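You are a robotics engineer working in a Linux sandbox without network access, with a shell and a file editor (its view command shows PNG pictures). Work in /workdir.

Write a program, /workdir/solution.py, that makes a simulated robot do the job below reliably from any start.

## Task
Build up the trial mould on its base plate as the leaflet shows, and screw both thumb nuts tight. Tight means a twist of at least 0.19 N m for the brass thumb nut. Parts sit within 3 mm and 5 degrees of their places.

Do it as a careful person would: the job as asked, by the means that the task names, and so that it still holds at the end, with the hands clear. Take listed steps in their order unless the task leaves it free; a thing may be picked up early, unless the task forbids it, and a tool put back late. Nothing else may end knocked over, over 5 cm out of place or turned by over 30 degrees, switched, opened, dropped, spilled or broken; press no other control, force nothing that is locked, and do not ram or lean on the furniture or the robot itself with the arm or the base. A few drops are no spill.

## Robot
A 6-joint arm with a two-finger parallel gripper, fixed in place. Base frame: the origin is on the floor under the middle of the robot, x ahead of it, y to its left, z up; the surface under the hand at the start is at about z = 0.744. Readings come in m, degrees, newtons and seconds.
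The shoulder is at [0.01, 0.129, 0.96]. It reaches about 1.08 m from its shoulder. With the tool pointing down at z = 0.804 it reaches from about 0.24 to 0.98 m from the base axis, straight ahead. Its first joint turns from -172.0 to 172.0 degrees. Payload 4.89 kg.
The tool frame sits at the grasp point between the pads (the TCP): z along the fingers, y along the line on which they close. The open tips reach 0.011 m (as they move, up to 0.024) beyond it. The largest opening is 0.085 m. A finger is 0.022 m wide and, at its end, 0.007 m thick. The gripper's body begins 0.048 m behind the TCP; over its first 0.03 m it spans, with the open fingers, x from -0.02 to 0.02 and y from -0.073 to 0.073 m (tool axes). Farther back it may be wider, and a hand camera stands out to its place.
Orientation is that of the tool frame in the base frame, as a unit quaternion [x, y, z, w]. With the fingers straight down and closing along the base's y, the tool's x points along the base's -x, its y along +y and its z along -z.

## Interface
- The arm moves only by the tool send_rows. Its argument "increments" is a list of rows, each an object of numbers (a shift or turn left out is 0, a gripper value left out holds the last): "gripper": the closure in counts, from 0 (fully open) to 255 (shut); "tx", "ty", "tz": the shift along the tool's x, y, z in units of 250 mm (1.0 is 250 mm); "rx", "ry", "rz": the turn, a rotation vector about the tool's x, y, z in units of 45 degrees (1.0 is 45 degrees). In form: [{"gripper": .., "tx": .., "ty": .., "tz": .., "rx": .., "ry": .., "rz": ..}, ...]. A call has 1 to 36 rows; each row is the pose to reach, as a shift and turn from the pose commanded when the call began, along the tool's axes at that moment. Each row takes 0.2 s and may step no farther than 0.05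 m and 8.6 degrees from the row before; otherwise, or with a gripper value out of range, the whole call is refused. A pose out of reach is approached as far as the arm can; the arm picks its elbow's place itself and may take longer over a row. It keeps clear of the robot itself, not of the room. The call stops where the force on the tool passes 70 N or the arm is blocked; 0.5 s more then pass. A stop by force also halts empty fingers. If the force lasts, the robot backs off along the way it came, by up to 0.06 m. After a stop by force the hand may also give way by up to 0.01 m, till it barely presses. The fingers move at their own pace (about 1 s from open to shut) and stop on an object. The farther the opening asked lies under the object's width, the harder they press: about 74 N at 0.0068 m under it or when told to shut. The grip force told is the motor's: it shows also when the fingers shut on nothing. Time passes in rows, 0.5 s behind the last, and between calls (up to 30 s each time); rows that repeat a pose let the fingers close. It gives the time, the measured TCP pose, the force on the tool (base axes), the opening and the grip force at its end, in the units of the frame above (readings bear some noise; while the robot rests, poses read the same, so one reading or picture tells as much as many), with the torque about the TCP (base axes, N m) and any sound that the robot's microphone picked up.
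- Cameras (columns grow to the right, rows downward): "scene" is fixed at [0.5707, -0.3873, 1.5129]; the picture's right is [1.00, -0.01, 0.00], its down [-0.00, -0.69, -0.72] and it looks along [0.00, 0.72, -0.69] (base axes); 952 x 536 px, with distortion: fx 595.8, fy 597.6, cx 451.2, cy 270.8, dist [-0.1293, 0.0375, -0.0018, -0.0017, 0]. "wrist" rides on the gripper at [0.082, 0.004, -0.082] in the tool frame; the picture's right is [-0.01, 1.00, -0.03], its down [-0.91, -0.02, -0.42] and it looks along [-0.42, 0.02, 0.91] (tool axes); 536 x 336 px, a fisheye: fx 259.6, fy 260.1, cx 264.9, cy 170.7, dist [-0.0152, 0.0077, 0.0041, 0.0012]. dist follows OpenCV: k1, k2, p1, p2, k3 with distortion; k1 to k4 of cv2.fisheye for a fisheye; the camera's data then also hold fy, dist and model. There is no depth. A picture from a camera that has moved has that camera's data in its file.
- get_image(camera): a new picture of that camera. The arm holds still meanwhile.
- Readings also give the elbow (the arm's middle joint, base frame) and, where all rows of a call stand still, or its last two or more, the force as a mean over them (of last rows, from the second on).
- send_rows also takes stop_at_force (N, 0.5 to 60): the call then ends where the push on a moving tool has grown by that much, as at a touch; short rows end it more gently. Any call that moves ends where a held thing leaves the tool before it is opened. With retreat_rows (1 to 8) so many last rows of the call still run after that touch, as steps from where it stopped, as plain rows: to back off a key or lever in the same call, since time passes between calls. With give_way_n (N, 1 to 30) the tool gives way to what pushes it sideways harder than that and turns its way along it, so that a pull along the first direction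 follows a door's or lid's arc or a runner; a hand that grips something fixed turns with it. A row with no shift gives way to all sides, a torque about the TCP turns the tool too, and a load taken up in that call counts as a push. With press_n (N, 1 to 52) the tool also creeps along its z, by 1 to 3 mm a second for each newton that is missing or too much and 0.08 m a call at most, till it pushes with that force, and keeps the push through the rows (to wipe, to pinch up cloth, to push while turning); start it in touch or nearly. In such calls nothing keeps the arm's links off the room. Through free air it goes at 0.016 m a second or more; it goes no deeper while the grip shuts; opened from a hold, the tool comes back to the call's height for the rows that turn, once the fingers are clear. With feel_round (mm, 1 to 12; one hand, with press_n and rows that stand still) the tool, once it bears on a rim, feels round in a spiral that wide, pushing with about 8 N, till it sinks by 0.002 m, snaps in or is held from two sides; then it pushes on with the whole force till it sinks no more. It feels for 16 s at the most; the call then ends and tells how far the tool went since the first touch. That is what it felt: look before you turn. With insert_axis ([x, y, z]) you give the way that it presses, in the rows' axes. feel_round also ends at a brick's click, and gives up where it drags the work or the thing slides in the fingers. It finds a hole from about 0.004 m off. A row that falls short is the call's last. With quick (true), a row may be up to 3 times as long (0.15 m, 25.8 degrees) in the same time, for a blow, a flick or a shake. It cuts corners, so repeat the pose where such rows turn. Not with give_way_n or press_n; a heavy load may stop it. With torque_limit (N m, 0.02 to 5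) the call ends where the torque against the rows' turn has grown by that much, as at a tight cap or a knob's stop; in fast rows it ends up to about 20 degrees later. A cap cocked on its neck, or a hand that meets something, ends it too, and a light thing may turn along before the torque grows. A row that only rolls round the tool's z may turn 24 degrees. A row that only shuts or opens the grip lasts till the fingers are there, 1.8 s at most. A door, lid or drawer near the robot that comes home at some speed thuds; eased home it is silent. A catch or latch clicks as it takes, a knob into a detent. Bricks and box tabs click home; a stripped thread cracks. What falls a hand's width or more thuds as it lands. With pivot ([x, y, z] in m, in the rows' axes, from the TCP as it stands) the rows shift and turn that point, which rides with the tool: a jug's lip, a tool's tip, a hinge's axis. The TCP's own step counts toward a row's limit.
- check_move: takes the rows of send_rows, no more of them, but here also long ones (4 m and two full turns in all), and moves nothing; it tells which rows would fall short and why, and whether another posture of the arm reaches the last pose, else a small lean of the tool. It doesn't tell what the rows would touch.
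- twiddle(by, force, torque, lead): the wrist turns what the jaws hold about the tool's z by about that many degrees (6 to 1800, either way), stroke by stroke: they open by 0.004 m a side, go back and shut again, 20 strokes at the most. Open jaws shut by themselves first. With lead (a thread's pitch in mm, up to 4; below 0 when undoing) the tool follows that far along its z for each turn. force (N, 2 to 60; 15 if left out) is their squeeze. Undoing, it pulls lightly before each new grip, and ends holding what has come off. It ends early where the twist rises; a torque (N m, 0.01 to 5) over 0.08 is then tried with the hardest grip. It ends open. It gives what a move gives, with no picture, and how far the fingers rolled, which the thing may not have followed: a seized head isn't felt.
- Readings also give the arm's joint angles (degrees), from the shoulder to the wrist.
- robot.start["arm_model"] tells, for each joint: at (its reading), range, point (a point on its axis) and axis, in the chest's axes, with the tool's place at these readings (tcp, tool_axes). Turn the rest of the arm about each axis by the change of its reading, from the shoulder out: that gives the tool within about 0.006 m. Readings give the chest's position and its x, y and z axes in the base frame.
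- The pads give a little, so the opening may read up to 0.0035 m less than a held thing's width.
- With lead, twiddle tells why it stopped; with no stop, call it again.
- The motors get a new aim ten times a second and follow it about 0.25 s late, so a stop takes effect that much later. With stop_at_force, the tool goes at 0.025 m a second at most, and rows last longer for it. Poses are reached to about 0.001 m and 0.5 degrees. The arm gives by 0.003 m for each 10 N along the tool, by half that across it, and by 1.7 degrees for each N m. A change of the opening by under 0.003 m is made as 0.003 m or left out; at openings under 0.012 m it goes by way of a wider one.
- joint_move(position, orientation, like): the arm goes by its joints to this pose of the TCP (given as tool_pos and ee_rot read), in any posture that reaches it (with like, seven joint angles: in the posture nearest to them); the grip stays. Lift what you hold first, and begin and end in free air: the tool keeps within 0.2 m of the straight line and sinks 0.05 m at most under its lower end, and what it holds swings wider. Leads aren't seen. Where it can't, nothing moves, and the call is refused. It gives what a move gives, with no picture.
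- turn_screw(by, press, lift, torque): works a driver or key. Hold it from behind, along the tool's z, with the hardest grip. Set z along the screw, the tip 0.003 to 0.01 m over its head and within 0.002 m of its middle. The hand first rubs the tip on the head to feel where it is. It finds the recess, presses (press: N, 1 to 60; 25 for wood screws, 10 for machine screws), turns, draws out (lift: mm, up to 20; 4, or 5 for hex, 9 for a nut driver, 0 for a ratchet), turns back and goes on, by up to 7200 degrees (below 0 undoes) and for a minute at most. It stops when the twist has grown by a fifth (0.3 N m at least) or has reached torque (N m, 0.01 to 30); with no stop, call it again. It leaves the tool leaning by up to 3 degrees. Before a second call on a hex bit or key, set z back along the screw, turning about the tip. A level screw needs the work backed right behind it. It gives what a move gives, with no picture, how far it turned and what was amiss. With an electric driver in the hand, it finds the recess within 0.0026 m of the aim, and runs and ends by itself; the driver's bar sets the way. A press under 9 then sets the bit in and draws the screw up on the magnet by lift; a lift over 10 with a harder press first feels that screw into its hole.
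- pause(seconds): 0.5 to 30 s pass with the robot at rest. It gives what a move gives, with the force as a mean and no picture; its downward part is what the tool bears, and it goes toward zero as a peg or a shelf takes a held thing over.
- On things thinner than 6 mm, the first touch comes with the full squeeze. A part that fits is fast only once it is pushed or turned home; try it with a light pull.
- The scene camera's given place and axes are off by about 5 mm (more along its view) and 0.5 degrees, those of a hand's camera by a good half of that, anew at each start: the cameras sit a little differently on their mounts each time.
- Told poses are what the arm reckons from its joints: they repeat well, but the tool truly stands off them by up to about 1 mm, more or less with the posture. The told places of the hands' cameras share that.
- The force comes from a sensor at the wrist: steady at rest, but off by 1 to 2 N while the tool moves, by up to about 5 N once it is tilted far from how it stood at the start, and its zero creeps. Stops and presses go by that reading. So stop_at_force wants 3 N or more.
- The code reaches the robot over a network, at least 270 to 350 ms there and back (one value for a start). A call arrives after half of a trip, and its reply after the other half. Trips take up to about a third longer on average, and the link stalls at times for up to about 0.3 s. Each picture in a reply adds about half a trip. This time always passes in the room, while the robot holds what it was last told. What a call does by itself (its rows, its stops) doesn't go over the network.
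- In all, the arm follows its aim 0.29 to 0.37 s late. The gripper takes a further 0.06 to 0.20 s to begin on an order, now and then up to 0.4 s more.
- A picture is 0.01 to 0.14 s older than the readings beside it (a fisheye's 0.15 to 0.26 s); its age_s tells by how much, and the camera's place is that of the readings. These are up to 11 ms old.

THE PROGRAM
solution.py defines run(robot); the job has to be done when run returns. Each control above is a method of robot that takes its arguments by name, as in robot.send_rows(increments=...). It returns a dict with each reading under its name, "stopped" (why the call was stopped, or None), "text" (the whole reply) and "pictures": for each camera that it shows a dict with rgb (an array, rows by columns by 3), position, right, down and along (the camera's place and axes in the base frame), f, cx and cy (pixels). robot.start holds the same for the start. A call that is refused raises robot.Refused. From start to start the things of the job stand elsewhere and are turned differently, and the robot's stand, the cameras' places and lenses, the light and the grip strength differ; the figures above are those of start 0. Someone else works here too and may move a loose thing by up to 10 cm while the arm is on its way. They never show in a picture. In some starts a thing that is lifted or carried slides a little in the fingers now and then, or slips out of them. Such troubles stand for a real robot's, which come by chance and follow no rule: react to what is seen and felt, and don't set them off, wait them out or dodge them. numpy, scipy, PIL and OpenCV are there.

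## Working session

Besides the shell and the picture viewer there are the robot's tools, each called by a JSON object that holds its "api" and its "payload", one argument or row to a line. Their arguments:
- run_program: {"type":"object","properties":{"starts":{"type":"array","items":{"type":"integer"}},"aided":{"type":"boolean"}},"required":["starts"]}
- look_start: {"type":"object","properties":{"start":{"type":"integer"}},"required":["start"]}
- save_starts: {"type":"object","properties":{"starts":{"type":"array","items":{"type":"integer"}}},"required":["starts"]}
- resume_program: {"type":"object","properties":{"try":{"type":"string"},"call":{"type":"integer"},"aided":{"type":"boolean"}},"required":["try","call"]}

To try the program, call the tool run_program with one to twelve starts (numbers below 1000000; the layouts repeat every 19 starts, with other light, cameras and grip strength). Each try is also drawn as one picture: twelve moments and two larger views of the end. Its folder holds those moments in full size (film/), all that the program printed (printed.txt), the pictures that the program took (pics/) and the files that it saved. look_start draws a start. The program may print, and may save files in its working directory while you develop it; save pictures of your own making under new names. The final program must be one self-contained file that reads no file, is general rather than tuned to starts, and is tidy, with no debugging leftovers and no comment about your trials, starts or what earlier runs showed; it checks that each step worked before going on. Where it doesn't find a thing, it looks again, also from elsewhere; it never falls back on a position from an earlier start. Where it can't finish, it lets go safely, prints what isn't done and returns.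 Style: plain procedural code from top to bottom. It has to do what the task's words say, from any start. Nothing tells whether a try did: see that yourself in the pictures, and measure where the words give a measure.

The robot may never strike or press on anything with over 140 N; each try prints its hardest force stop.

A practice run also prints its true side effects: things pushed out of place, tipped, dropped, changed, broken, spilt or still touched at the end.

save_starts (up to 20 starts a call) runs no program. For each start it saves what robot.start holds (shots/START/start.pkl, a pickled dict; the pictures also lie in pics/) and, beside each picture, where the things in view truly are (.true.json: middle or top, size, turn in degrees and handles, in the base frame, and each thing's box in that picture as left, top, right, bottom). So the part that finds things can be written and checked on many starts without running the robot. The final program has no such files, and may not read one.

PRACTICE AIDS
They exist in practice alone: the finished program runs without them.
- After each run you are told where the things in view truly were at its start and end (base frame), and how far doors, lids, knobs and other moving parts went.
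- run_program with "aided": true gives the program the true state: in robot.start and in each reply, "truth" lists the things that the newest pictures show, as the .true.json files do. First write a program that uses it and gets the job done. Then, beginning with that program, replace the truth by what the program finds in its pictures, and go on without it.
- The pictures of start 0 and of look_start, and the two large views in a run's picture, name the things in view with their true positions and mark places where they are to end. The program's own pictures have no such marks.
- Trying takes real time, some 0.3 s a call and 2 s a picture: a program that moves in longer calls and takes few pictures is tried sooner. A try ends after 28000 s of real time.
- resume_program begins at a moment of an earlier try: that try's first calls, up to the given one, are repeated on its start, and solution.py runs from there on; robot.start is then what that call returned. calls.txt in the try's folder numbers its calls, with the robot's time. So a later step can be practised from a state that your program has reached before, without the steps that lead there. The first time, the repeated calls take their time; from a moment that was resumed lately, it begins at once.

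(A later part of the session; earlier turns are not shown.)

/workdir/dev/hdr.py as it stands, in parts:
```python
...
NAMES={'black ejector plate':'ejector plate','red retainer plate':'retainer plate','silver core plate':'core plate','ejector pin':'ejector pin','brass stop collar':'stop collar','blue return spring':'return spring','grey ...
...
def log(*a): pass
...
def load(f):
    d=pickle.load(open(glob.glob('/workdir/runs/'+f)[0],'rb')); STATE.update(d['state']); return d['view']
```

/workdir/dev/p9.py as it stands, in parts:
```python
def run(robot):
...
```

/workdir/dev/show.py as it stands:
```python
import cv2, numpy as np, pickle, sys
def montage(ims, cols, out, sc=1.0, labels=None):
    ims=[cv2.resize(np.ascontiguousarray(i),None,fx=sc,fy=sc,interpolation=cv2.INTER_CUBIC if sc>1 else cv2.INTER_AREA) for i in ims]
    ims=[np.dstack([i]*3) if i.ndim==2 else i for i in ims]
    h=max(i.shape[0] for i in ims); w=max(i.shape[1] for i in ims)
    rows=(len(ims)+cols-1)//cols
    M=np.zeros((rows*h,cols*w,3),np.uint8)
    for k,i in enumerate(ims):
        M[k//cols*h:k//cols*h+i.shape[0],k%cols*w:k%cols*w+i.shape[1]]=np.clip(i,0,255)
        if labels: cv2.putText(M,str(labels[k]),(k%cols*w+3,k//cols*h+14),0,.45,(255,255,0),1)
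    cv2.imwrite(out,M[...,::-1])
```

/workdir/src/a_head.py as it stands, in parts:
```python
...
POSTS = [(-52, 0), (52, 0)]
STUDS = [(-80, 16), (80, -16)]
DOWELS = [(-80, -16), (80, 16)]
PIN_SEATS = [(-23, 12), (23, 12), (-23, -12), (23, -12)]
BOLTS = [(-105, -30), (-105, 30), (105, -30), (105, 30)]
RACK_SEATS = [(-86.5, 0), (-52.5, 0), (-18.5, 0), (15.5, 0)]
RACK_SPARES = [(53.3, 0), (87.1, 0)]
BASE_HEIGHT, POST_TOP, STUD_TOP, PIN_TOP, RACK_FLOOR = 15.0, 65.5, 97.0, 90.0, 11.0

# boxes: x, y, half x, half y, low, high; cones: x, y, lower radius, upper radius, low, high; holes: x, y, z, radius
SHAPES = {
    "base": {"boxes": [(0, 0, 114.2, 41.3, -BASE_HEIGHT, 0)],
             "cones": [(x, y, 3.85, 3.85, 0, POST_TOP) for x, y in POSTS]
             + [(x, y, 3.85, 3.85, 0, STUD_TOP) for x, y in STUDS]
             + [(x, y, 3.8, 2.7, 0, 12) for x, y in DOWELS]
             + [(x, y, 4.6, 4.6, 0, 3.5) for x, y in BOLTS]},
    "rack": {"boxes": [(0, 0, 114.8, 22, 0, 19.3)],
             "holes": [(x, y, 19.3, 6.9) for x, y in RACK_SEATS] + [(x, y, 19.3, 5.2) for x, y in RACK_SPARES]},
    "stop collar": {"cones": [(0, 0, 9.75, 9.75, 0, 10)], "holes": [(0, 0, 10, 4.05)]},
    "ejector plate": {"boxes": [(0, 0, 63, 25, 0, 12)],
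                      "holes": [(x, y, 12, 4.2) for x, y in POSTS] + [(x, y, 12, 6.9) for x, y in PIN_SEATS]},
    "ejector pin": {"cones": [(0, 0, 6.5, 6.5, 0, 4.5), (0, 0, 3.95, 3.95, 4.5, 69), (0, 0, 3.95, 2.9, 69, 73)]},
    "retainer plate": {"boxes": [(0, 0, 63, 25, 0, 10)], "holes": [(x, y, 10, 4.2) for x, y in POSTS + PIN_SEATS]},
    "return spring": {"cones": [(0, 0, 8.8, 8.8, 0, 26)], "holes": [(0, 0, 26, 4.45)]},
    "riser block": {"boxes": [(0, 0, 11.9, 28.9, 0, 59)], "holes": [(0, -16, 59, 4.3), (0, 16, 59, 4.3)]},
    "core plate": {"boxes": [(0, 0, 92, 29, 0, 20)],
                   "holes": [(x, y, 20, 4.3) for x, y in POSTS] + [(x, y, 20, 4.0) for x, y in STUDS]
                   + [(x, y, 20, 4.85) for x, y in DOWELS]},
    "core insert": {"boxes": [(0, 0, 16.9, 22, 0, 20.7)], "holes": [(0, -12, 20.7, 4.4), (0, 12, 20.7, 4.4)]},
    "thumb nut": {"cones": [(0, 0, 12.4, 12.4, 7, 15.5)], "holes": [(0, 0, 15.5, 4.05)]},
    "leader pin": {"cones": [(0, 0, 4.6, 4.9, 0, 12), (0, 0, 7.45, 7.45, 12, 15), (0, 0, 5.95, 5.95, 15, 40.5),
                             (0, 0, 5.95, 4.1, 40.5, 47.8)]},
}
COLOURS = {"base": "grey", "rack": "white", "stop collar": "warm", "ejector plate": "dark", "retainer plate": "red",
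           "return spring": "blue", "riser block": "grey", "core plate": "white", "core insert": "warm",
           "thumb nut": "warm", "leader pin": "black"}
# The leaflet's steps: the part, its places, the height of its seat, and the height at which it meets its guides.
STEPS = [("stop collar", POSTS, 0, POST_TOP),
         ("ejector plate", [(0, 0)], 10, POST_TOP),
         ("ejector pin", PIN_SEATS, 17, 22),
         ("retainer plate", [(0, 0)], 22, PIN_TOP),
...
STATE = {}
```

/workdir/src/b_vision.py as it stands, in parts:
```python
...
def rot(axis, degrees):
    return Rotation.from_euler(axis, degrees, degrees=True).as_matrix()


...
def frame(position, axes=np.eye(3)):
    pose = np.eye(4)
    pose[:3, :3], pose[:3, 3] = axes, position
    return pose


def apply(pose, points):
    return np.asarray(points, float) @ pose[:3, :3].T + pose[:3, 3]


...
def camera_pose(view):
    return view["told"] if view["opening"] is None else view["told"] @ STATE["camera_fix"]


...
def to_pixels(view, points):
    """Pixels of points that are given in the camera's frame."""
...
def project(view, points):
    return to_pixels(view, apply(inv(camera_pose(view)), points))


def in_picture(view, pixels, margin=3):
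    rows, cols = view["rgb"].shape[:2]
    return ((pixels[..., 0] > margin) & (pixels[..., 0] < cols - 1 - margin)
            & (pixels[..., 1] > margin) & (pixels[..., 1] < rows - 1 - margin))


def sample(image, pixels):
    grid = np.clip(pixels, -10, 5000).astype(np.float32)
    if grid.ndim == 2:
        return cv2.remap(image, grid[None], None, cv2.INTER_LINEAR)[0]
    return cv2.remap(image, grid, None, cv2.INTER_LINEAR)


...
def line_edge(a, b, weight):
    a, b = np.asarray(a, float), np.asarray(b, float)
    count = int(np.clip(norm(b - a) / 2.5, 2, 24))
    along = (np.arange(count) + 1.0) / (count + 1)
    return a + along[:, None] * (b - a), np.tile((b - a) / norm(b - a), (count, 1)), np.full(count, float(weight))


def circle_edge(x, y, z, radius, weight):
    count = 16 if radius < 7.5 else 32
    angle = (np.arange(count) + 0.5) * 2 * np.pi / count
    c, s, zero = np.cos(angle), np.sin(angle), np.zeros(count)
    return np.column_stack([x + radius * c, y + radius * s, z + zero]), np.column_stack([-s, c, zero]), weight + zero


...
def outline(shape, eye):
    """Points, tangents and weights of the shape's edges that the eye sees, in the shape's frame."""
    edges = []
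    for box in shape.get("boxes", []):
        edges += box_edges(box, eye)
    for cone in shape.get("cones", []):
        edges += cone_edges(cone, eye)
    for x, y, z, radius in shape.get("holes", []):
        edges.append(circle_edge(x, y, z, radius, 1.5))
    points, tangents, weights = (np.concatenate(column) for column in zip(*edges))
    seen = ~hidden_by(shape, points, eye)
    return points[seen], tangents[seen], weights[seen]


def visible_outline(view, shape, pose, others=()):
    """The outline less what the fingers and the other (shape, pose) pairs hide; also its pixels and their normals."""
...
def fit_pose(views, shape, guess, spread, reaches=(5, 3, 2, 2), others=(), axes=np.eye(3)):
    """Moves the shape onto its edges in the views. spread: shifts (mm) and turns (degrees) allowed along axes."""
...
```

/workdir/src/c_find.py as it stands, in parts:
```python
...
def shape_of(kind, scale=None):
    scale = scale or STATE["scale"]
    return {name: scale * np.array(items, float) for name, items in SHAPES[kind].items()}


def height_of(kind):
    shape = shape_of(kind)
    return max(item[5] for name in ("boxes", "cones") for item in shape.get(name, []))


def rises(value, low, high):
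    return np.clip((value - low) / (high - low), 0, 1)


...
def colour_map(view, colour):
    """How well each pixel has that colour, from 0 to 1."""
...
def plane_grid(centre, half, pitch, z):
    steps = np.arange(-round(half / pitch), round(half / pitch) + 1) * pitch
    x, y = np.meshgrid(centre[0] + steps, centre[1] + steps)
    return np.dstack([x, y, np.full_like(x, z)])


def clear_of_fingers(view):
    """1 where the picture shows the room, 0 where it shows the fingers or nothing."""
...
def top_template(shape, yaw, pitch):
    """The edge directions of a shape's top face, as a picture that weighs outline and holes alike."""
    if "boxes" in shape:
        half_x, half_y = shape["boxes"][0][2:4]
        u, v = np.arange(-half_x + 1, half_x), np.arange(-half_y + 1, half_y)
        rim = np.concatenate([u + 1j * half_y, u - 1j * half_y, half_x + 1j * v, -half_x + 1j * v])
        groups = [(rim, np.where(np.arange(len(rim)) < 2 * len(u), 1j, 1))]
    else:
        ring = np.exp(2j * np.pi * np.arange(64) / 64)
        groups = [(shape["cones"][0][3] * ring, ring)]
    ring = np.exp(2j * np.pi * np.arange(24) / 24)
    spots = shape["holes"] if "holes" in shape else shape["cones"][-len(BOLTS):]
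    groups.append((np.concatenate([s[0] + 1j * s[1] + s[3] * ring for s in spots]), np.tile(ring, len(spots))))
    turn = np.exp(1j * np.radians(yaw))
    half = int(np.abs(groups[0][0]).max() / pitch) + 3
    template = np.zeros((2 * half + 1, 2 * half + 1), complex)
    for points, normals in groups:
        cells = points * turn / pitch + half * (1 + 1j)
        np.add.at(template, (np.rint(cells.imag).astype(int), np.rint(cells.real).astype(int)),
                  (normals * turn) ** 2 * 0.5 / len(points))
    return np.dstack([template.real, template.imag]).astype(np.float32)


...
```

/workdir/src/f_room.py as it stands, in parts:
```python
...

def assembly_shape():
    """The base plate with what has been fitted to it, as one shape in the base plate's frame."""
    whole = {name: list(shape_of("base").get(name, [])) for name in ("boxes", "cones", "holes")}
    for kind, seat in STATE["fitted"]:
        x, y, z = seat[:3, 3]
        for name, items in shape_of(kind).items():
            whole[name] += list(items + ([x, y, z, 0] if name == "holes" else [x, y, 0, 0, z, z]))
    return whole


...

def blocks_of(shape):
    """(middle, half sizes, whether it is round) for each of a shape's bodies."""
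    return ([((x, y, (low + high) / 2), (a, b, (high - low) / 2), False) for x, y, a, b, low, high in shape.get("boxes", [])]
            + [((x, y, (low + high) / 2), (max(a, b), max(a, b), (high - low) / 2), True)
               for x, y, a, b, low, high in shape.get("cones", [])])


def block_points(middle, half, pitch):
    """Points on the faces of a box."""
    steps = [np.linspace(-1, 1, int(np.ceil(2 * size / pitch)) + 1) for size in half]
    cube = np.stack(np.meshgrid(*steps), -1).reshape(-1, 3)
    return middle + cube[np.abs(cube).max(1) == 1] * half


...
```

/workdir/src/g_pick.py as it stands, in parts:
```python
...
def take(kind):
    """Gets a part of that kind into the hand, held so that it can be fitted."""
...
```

```bash
cd /workdir
python3 - <<'EOF'
p='src/a_head.py'; s=open(p).read()
a=s.index('# boxes: x, y'); b=s.index('# The leaflet\'s steps')
s=s[:a]+'''# boxes: x, y, half x, half y, low, high; cones: x, y, lower radius, upper radius, low, high;
# holes: x, y, z, radius; pockets: x, y, z, half x, half y
SHAPES = {
    "base": {"boxes": [(0, 0, 114.2, 41.3, -BASE_HEIGHT, 0)],
             "cones": [(x, y, 3.85, 3.85, 0, POST_TOP) for x, y in POSTS]
             + [(x, y, 3.85, 3.85, 0, STUD_TOP) for x, y in STUDS]
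             + [(x, y, 3.8, 2.7, 0, 12) for x, y in DOWELS]
             + [(x, y, 4.6, 4.6, 0, 3.5) for x, y in BOLTS]},
    "rack": {"boxes": [(0, 0, 114.8, 22, 0, 19.3)],
             "holes": [(x, y, 19.3, 6.9) for x, y in RACK_SEATS] + [(x, y, 19.3, 5.2) for x, y in RACK_SPARES]},
    "stop collar": {"cones": [(0, 0, 9.75, 9.75, 0, 10)], "holes": [(0, 0, z, 4.05) for z in (0, 10)]},
    "ejector plate": {"boxes": [(0, 0, 63, 25, 0, 12)],
                      "holes": [(x, y, z, 4.2) for x, y in POSTS for z in (0, 12)] + [(x, y, 12, 6.9) for x, y in PIN_SEATS]},
    "ejector pin": {"cones": [(0, 0, 3.95, 3.95, 4.5, 69), (0, 0, 6.5, 6.5, 0, 4.5), (0, 0, 3.95, 2.9, 69, 73)]},
    "retainer plate": {"boxes": [(0, 0, 63, 25, 0, 10)],
                       "holes": [(x, y, z, 4.2) for x, y in POSTS + PIN_SEATS for z in (0, 10)]},
    "return spring": {"cones": [(0, 0, 8.8, 8.8, 0, 26)], "holes": [(0, 0, z, 4.45) for z in (0, 26)]},
    "riser block": {"boxes": [(0, 0, 11.9, 28.9, 0, 59)], "holes": [(0, y, z, 4.3) for y in (-16, 16) for z in (0, 59)]},
    "core plate": {"boxes": [(0, 0, 92, 29, 0, 20)], "pockets": [(x, 0, 20, 17.2, 22.3) for x in (-23, 23)],
                   "holes": [(x, y, 20, 4.3) for x, y in POSTS] + [(x, y, 20, 4.0) for x, y in STUDS]
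                   + [(x, y, 20, 4.85) for x, y in DOWELS] + [(x, y, 0, 4.3) for x, y in POSTS + STUDS + PIN_SEATS]},
    "core insert": {"boxes": [(0, 0, 16.9, 22, 0, 20.7)], "holes": [(0, y, z, 4.4) for y in (-12, 12) for z in (0, 20.7)]},
    "thumb nut": {"cones": [(0, 0, 12.4, 12.4, 7, 15.5), (0, 0, 7.3, 7.3, 0, 7)], "holes": [(0, 0, z, 4.05) for z in (0, 15.5)]},
    "leader pin": {"cones": [(0, 0, 5.95, 5.95, 15, 40.5), (0, 0, 4.6, 4.9, 0, 12), (0, 0, 7.45, 7.45, 12, 15),
                             (0, 0, 5.95, 4.1, 40.5, 47.8)]},
}
COLOURS = {"base": "grey", "rack": "white", "stop collar": "warm", "ejector plate": "dark", "ejector pin": "white",
           "retainer plate": "red", "return spring": "blue", "riser block": "grey", "core plate": "white",
           "core insert": "warm", "thumb nut": "warm", "leader pin": "black"}
EITHER_WAY_UP = ("stop collar", "retainer plate", "return spring", "riser block", "core insert")
'''+s[b:]
open(p,'w').write(s)

p='src/b_vision.py'; s=open(p).read()
s=s.replace('''        edges.append(circle_edge(x, y, z, radius, 1.5))
''','''        edges.append(circle_edge(x, y, z, radius, 1.5))
    for x, y, z, half_x, half_y in shape.get("pockets", []):
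        corners = [(x + i * half_x, y + j * half_y, z) for i, j in ((1, 1), (-1, 1), (-1, -1), (1, -1), (1, 1))]
        edges += [line_edge(a, b, 0.5) for a, b in zip(corners, corners[1:])]
''')
open(p,'w').write(s)

p='src/c_find.py'; s=open(p).read()
s=s.replace('''spots = shape["holes"] if "holes" in shape else''','''spots = shape["holes"][shape["holes"][:, 2] > 0] if "holes" in shape else''')
open(p,'w').write(s)

p='src/f_room.py'; s=open(p).read()
a=s.index('def assembly_shape'); b=s.index('def blocks_of')
s=s[:a]+'''def known_parts(but=None):
    """(kind, pose) of the base plate, of what has been fitted to it, and of the rack and the loose parts."""
    return ([("base", STATE["base"])] + [(kind, STATE["base"] @ seat) for kind, seat in STATE["fitted"]]
            + [(part["kind"], part["pose"]) for part in STATE["loose"] if part is not but and not part.get("lost")])


def known_things(but=None):
    return [(shape_of(kind), pose) for kind, pose in known_parts(but)]


'''+s[b:]
open(p,'w').write(s)
EOF
cat > src/f2_locate.py <<'EOF'
# ---------------------------------------------------------------- finding a part that lies anyhow

def middle_of(kind):
    return np.array([0, 0, height_of(kind) / 2])


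def flipped(kind, pose):
    return pose @ frame(2 * middle_of(kind), rot("x", 180))


def surface_points(shape, pitch, grow=0.0):
    points = []
    for middle, half, is_round in blocks_of(shape):
        half = np.maximum(np.add(half, grow), 0.1)
        unit = block_points(0, half, pitch) / half
        if is_round:
            unit[:, :2] *= (np.abs(unit[:, :2]).max(1) / (norm(unit[:, :2], axis=1) + 1e-9))[:, None]
        points.append(middle + unit * half)
    return np.concatenate(points)


def unlike_bench(view):
    """How much each pixel differs from the bench round it, from 0 to 1."""
    if "unlike" not in view:
        logs = np.log(cv2.GaussianBlur(view["rgb"].astype(np.float32), (0, 0), 0.7) + 12)
        bench = colour_map(view, "bench")[..., None] + np.float32(1e-4)
        off = logs - cv2.GaussianBlur(logs * bench, (0, 0), 14) / cv2.GaussianBlur(bench, (0, 0), 14)[..., None]
        light = off.mean(2)
        view["unlike"] = np.max([1 - bench[..., 0], rises(light, 0.12, 0.3), rises(-light, 0.22, 0.45),
                                 rises(norm(off - light[..., None], axis=2), 0.07, 0.15)], axis=0)
    return view["unlike"]


def unexplained(view, kind, parts):
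    """How far each pixel speaks for a part of that kind against the known parts and the bench; also the known depths."""
    depth, own = np.full(view["rgb"].shape[:2], 1e4, np.float32), np.zeros(view["rgb"].shape[:2], np.float32)
    for other, pose in parts:
        points = apply(inv(camera_pose(view)) @ pose, surface_points(shape_of(other), 1.3))
        pixels, layer = to_pixels(view, points), np.full_like(depth, 1e4)
        shown = in_picture(view, pixels, 0)
        np.minimum.at(layer, tuple(np.rint(pixels[shown, ::-1]).astype(int).T), norm(points[shown], axis=1).astype(np.float32))
        layer = cv2.erode(layer, np.ones((3, 3)))
        own, depth = np.where(layer < depth, colour_map(view, COLOURS[other]), own), np.minimum(depth, layer)
    sought, unlike = colour_map(view, COLOURS[kind]), unlike_bench(view)
    on_parts = unlike * (0.25 + 0.65 * sought - 0.25 * own - 0.15 * own * sought)
    return np.where(depth < 1e4, on_parts, unlike * (0.65 + 0.35 * sought)).astype(np.float32), depth


def stray_volume(views, kind, centre, half, parts):
    """A grid of points over the bench, and for each how well all views agree that the part fills it."""
    grid = np.stack([plane_grid(centre, half, HULL_PITCH, STATE["bench"] + z) for z in np.arange(-1, 56) * HULL_PITCH], 2)
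    total, count = np.zeros((2, *grid.shape[:3]))
    for view in views:
        evidence, depth = unexplained(view, kind, parts)
        points = apply(inv(camera_pose(view)), grid).reshape(len(grid), -1, 3)
        pixels = to_pixels(view, points)
        shown = sample(clear_of_fingers(view), pixels) * (norm(points, axis=2) < sample(depth, pixels))
        total += (shown * np.log(sample(evidence, pixels) + 0.05)).reshape(total.shape)
        count += shown.reshape(total.shape)
    filled = np.exp((total - 0.4 * (len(views) - count) / len(views)) / np.maximum(count, 1)) * rises(count, 0.5, 2)
    filled[..., 0] = 0
    return grid, filled


def stray_guesses(kind, grid, filled, count):
    """(score, pose) for poses in which the part fills the volume and has nothing round it, by a random search."""
    shape, middle, rng = shape_of(kind), middle_of(kind), np.random.default_rng(0)
    inner, outer = (rng.choice(surface_points(shape, 1.5, grow), 70) - middle for grow in (-1.5, 4))
    size = norm(inner, axis=1).max()

    def mean_filled(places, axes, points):
        cells = np.rint((places[:, None] + points @ axes.transpose(0, 2, 1) - grid[0, 0, 0]) / HULL_PITCH).astype(int)
        values = filled.take(np.ravel_multi_index((cells[..., 1], cells[..., 0], cells[..., 2]), filled.shape, mode="clip"))
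        return values.mean(1), (cells[..., 2] < 1).mean(1)

    def merit(places, axes):
        (inside, sunk), (outside, below) = mean_filled(places, axes, inner), mean_filled(places, axes, outer)
        return inside - 2 * sunk - 0.6 * outside

    chances = filled.ravel() ** 6 + 1e-12
    places = grid.reshape(-1, 3)[rng.choice(filled.size, 40000, p=chances / chances.sum())]
    square = Rotation.from_euler("ZYX", np.column_stack([rng.uniform(0, 360, 20000), 90 * rng.integers(0, 4, (20000, 2))]), True)
    axes = np.concatenate([square.as_matrix(), Rotation.from_quat(rng.normal(size=(20000, 4))).as_matrix()])
    scores = merit(places, axes)
    for kept, stride in ((3000, 6), (1500, 4), (800, 3), (500, 2), (400, 1.2)):
        best = np.argsort(-scores)[:kept]
        places, axes, scores = places[best], axes[best], scores[best]
        for _ in range(16):
            moved = places + rng.normal(0, stride / 2, (kept, 3))
            turned = Rotation.from_rotvec(rng.normal(0, stride / size / 1.5, (kept, 3))).as_matrix() @ axes
            tried = merit(moved, turned)
            better = tried > scores
            places[better], axes[better], scores[better] = moved[better], turned[better], tried[better]
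    guesses, columns = [], slice(2, 3) if is_round(kind) else slice(0, 3)
    for i in np.argsort(-scores):
        if len(guesses) < count and not any(norm(places[i] - places[j]) < 5 and np.abs((axes[i] * axes[j]).sum(0)[columns]).min()
                                            > np.cos(min(6 / size, 0.45)) for j in guesses):
            guesses.append(i)
    return [frame(places[i], axes[i]) @ frame(-middle) for i in guesses], lambda pose: merit(apply(pose, middle)[None], pose[None, :3, :3])[0]


def fit_freely(views, kind, guess, others, reaches=(4, 3, 2, 2)):
    """Fits all of a part's pose, turning it about its middle."""
    middle = frame(middle_of(kind))
    lowered = {name: items - np.array({"holes": [0, 0, 1, 0], "pockets": [0, 0, 1, 0, 0]}.get(name, [0, 0, 0, 0, 1, 1])) * middle[2, 3]
               for name, items in shape_of(kind).items()}
    pose, agreed = fit_pose(views, lowered, guess @ middle, [4, 4, 4, 20, 20, 0 if is_round(kind) else 20], reaches, others, guess[:3, :3])
    return pose @ inv(middle), agreed


def find_stray(views, kind, centre, half):
    """(score, pose) for the likeliest pose of a part that may lie or lean anyhow."""
    parts = [(other, pose) for other, pose in known_parts() if norm(pose[:2, 3] - centre[:2]) < half + 250]
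    guesses, merit = stray_guesses(kind, *stray_volume(views, kind, centre, half, parts), 14)
    if kind not in EITHER_WAY_UP:
        guesses += [flipped(kind, guess) for guess in guesses]
    found = []
    for guess in guesses:
        near = [(shape_of(other), pose) for other, pose in parts if norm(pose[:2, 3] - guess[:2, 3]) < 170]
        pose, agreed = fit_freely(views, kind, guess, near)
        found.append((agreed * np.sqrt(max(merit(pose), 0)), pose, agreed, merit(pose)))
    return sorted(found, key=lambda item: -item[0])


EOF
cat > dev/t12.py <<'EOF'
from hdr import *
def crop(v,kind,pose,n=150):
    px=visible_outline(v,shape_of(kind),pose,known_things())[2]
    c=project(v,apply(pose,middle_of(kind))[None])[0]; r=max(22,np.abs(px-c).max()+8) if len(px) else 40
    sc=n/2/r; M=np.array([[sc,0,n/2-sc*c[0]],[0,sc,n/2-sc*c[1]]])
    im=cv2.warpAffine(v['rgb'],M,(n,n),flags=cv2.INTER_CUBIC); im=(255*(im/255.)**.8).astype(np.uint8)
    for p in px: cv2.circle(im,tuple(np.round((M@[*p,1])*8).astype(int)),4,(255,0,255),-1,cv2.LINE_AA,3)
    return im
def one(run):
    out=[]; strays=[]
    for f in sorted(glob.glob(run+'/drop*.pkl')):
        d=pickle.load(open(f,'rb')); STATE.update(d['state']); kind=d['kind']; t=time.time()
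        STATE['loose']=[p for p in STATE['loose'] if not p.get('lost')]+strays
        F=find_stray(d['views'],kind,d['spot'],130); sc,pose,ag,me=F[0]
        m=apply(pose,middle_of(kind))
        err=min([norm(1000*np.array(x['middle'])-m) for x in d['truth'] if NAMES.get(x['name'])==kind] or [-1])
        rival=[x[0] for x in F if norm(apply(x[1],middle_of(kind))-m)>4 or (abs if kind in EITHER_WAY_UP else float)(x[1][:3,2]@pose[:3,2])<.95][:1] or [0]
        tag=run[-3:]+'/'+f[-6:-4]
        out.append((tag,'%s %-14s sc %.2f ag %.2f me %.2f rival %.2f tilt %3.0f h %2.0f err %.1f %.0fs'%(tag,kind,sc,ag,me,rival[0],np.degrees(np.arccos(np.clip(pose[2,2],-1,1))),m[2]-STATE['bench'],err,time.time()-t),crop(d['views'][1],kind,pose),err>2.5 or err<0 or rival[0]>.9*sc or ag<.5))
        if ag>.4: strays.append(dict(kind=kind,pose=pose))
    return out
if __name__=='__main__':
    from multiprocessing import Pool
    R=sum(Pool(2).map(one,sorted(glob.glob('/workdir/runs/021*'+(sys.argv[1] if len(sys.argv)>1 else ''))),1),[])
    for r in R:
        if r[3]: print(r[1])
    print(len(R),sum(r[3] for r in R)); open('/tmp/t12.txt','w').write('\n'.join(r[1] for r in R))
    montage([r[2] for r in R],11,'/workdir/v/a.png',1,[r[0] for r in R])
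EOF
cd dev; time OMP_NUM_THREADS=1 python3 t12.py
```

```text
multiprocessing.pool.RemoteTraceback: 
"""
Traceback (most recent call last):
  File "/workdir/dev/t12.py", line 14, in one
    F=find_stray(d['views'],kind,d['spot'],130); sc,pose,ag,me=F[0]
  File "/workdir/src/f2_locate.py", line 114, in find_stray
    guesses, merit = stray_guesses(kind, *stray_volume(views, kind, centre, half, parts), 14)
                                          ~~~~~~~~~~~~^^^^^^^^^^^^^^^^^^^^^^^^^^^^^^^^^^
  File "/workdir/src/f2_locate.py", line 51, in stray_volume
    grid = np.stack([plane_grid(centre, half, HULL_PITCH, STATE["bench"] + z) for z in np.arange(-1, 56) * HULL_PITCH], 2)
                                                                                                           ^^^^^^^^^^
NameError: name 'HULL_PITCH' is not defined
"""

The above exception was the direct cause of the following exception:

Traceback (most recent call last):
  File "/workdir/dev/t12.py", line 24, in <module>
    R=sum(Pool(2).map(one,sorted(glob.glob('/workdir/runs/021*'+(sys.argv[1] if len(sys.argv)>1 else ''))),1),[])
          ~~~~~~~~~~~^^^^^^^^^^^^^^^^^^^^^^^^^^^^^^^^^^^^^^^^^^^^^^^^^^^^^^^^^^^^^^^^^^^^^^^^^^^^^^^^^^^^^^^^
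NameError: name 'HULL_PITCH' is not defined

real	0m0.435s
user	0m0.306s
sys	0m0.085s
```

View /workdir/v/a.png

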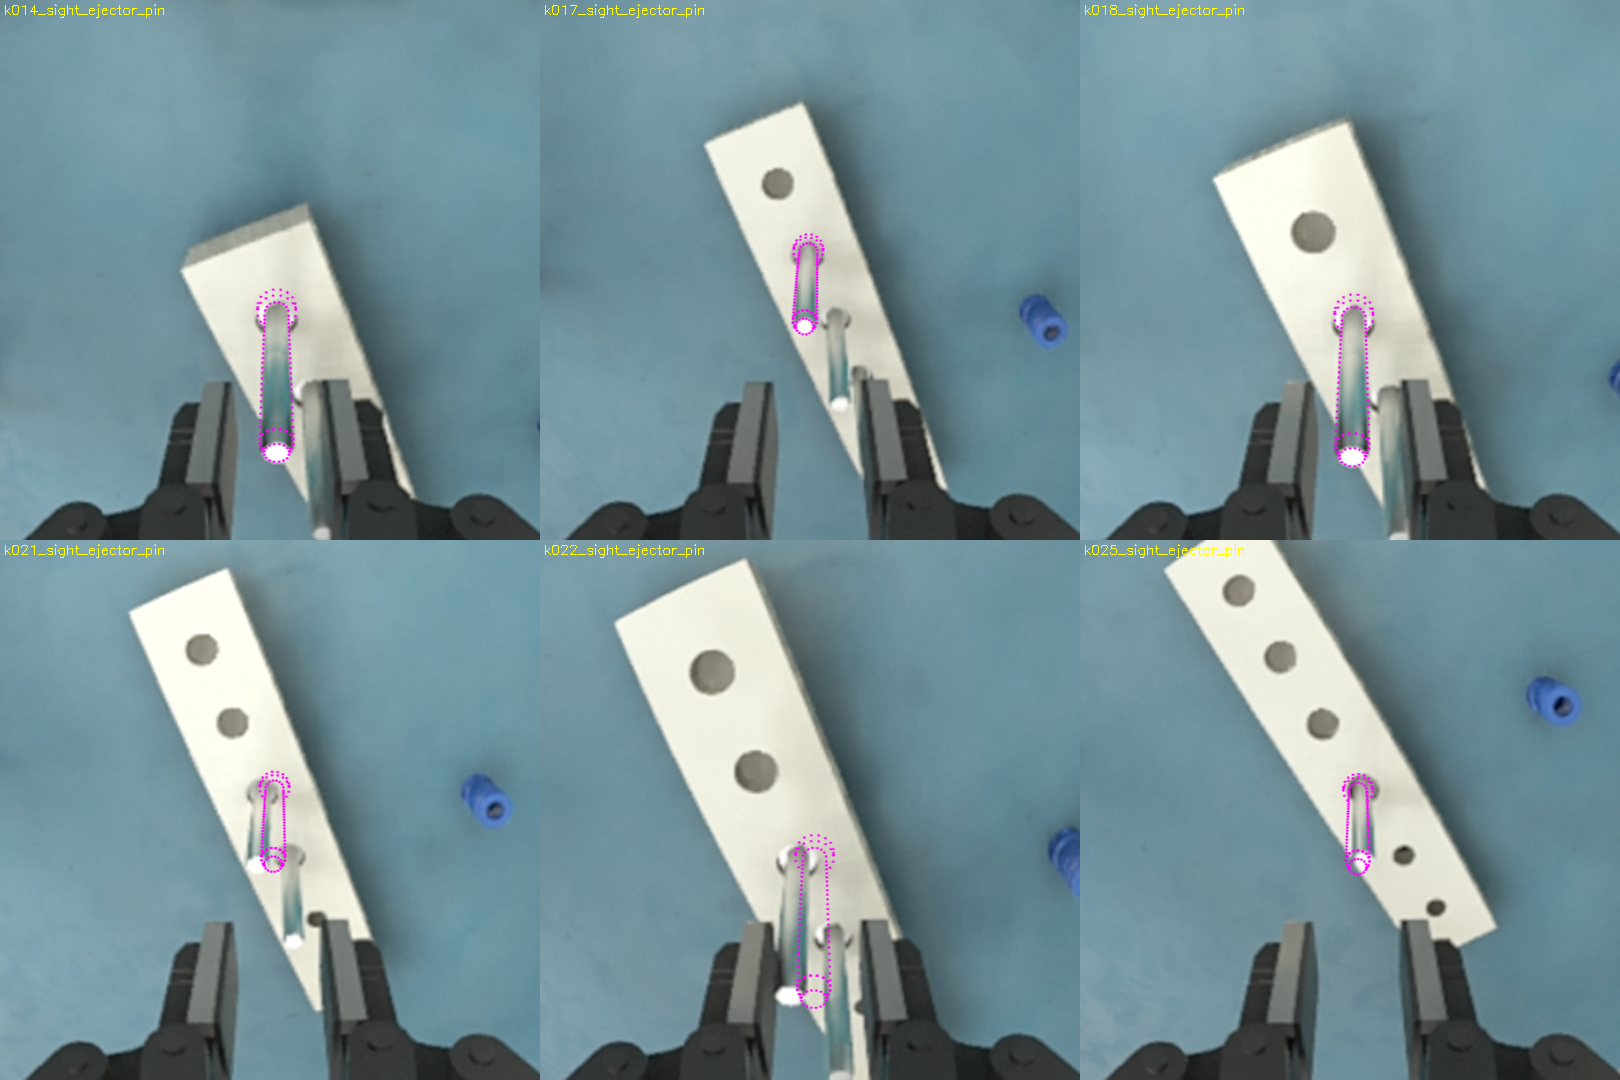

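```bash
cd /workdir && ls -la src dev && wc -l src/*
```

```text
dev:
total 181020
drwxr-xr-x  2 agent agent      4096 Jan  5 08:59 .
drwxr-xr-x 10 agent agent      4096 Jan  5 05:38 ..
-rwxr-xr-x  1 agent agent       856 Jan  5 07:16 K
-rwxr-xr-x  1 agent agent       124 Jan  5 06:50 L
-rwxr-xr-x  1 agent agent       299 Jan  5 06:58 R
-rwxr-xr-x  1 agent agent      1355 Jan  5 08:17 S
-rw-r--r--  1 agent agent      2980 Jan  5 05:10 ba1.py
-rw-r--r--  1 agent agent      1410 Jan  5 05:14 ba2.py
-rw-r--r--  1 agent agent      3520 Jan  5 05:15 ba3.py
-rw-r--r--  1 agent agent       733 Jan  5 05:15 ba4.py
-rwxr-xr-x  1 agent agent       100 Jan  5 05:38 build.sh
-rw-r--r--  1 agent agent 185074549 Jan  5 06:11 cal.pkl
-rw-r--r--  1 agent agent      1023 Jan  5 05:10 cal0.pkl
-rw-r--r--  1 agent agent      2284 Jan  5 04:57 cam.py
-rw-r--r--  1 agent agent      1617 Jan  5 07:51 dbg.py
-rw-r--r--  1 agent agent     70978 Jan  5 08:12 first_complete.py
-rw-r--r--  1 agent agent     50875 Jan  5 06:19 found.pkl
-rw-r--r--  1 agent agent      3056 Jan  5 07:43 hdr.py
-rw-r--r--  1 agent agent      1764 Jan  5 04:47 p1.py
-rw-r--r--  1 agent agent      2723 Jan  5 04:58 p2.py
-rw-r--r--  1 agent agent      1058 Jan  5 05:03 p3.py
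-rw-r--r--  1 agent agent      1542 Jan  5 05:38 p4.py
-rw-r--r--  1 agent agent      1050 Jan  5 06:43 p5.py
-rw-r--r--  1 agent agent       462 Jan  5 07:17 p6.py
-rw-r--r--  1 agent agent       659 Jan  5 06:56 p7.py
-rw-r--r--  1 agent agent       202 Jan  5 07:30 p8.py
-rw-r--r--  1 agent agent      1607 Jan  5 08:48 p9.py
-rw-r--r--  1 agent agent      2247 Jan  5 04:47 probe_lib.py
-rw-r--r--  1 agent agent       671 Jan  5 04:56 show.py
-rw-r--r--  1 agent agent       736 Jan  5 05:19 t1.py
-rw-r--r--  1 agent agent      1324 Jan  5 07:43 t10.py
-rw-r--r--  1 agent agent       857 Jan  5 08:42 t11.py
-rw-r--r--  1 agent agent      1935 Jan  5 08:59 t12.py
-rw-r--r--  1 agent agent       564 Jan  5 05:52 t2.py
-rw-r--r--  1 agent agent       644 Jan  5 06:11 t3.py
-rw-r--r--  1 agent agent       814 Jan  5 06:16 t4.py
-rw-r--r--  1 agent agent       631 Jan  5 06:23 t5.py
-rw-r--r--  1 agent agent       730 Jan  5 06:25 t6.py
-rw-r--r--  1 agent agent       710 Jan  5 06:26 t7.py
-rw-r--r--  1 agent agent       995 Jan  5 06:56 t8.py
-rw-r--r--  1 agent agent       589 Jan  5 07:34 t9.py

src:
total 108
drwxr-xr-x  2 agent agent  4096 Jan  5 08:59 .
drwxr-xr-x 10 agent agent  4096 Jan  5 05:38 ..
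-rw-r--r--  1 agent agent  5486 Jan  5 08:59 a_head.py
-rw-r--r--  1 agent agent 13089 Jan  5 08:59 b_vision.py
-rw-r--r--  1 agent agent  9114 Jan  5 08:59 c_find.py
-rw-r--r--  1 agent agent  7709 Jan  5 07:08 d_motion.py
-rw-r--r--  1 agent agent  8269 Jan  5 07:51 e_survey.py
-rw-r--r--  1 agent agent  7054 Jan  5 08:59 f2_locate.py
-rw-r--r--  1 agent agent  8207 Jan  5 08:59 f_room.py
-rw-r--r--  1 agent agent  9905 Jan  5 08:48 g_pick.py
-rw-r--r--  1 agent agent  7183 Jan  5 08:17 h_fit.py
-rw-r--r--  1 agent agent   849 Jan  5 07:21 z_run.py
   90 src/a_head.py
  288 src/b_vision.py
  185 src/c_find.py
  177 src/d_motion.py
  165 src/e_survey.py
  124 src/f2_locate.py
  156 src/f_room.py
  205 src/g_pick.py
  142 src/h_fit.py
   25 src/z_run.py
 1557 total
```

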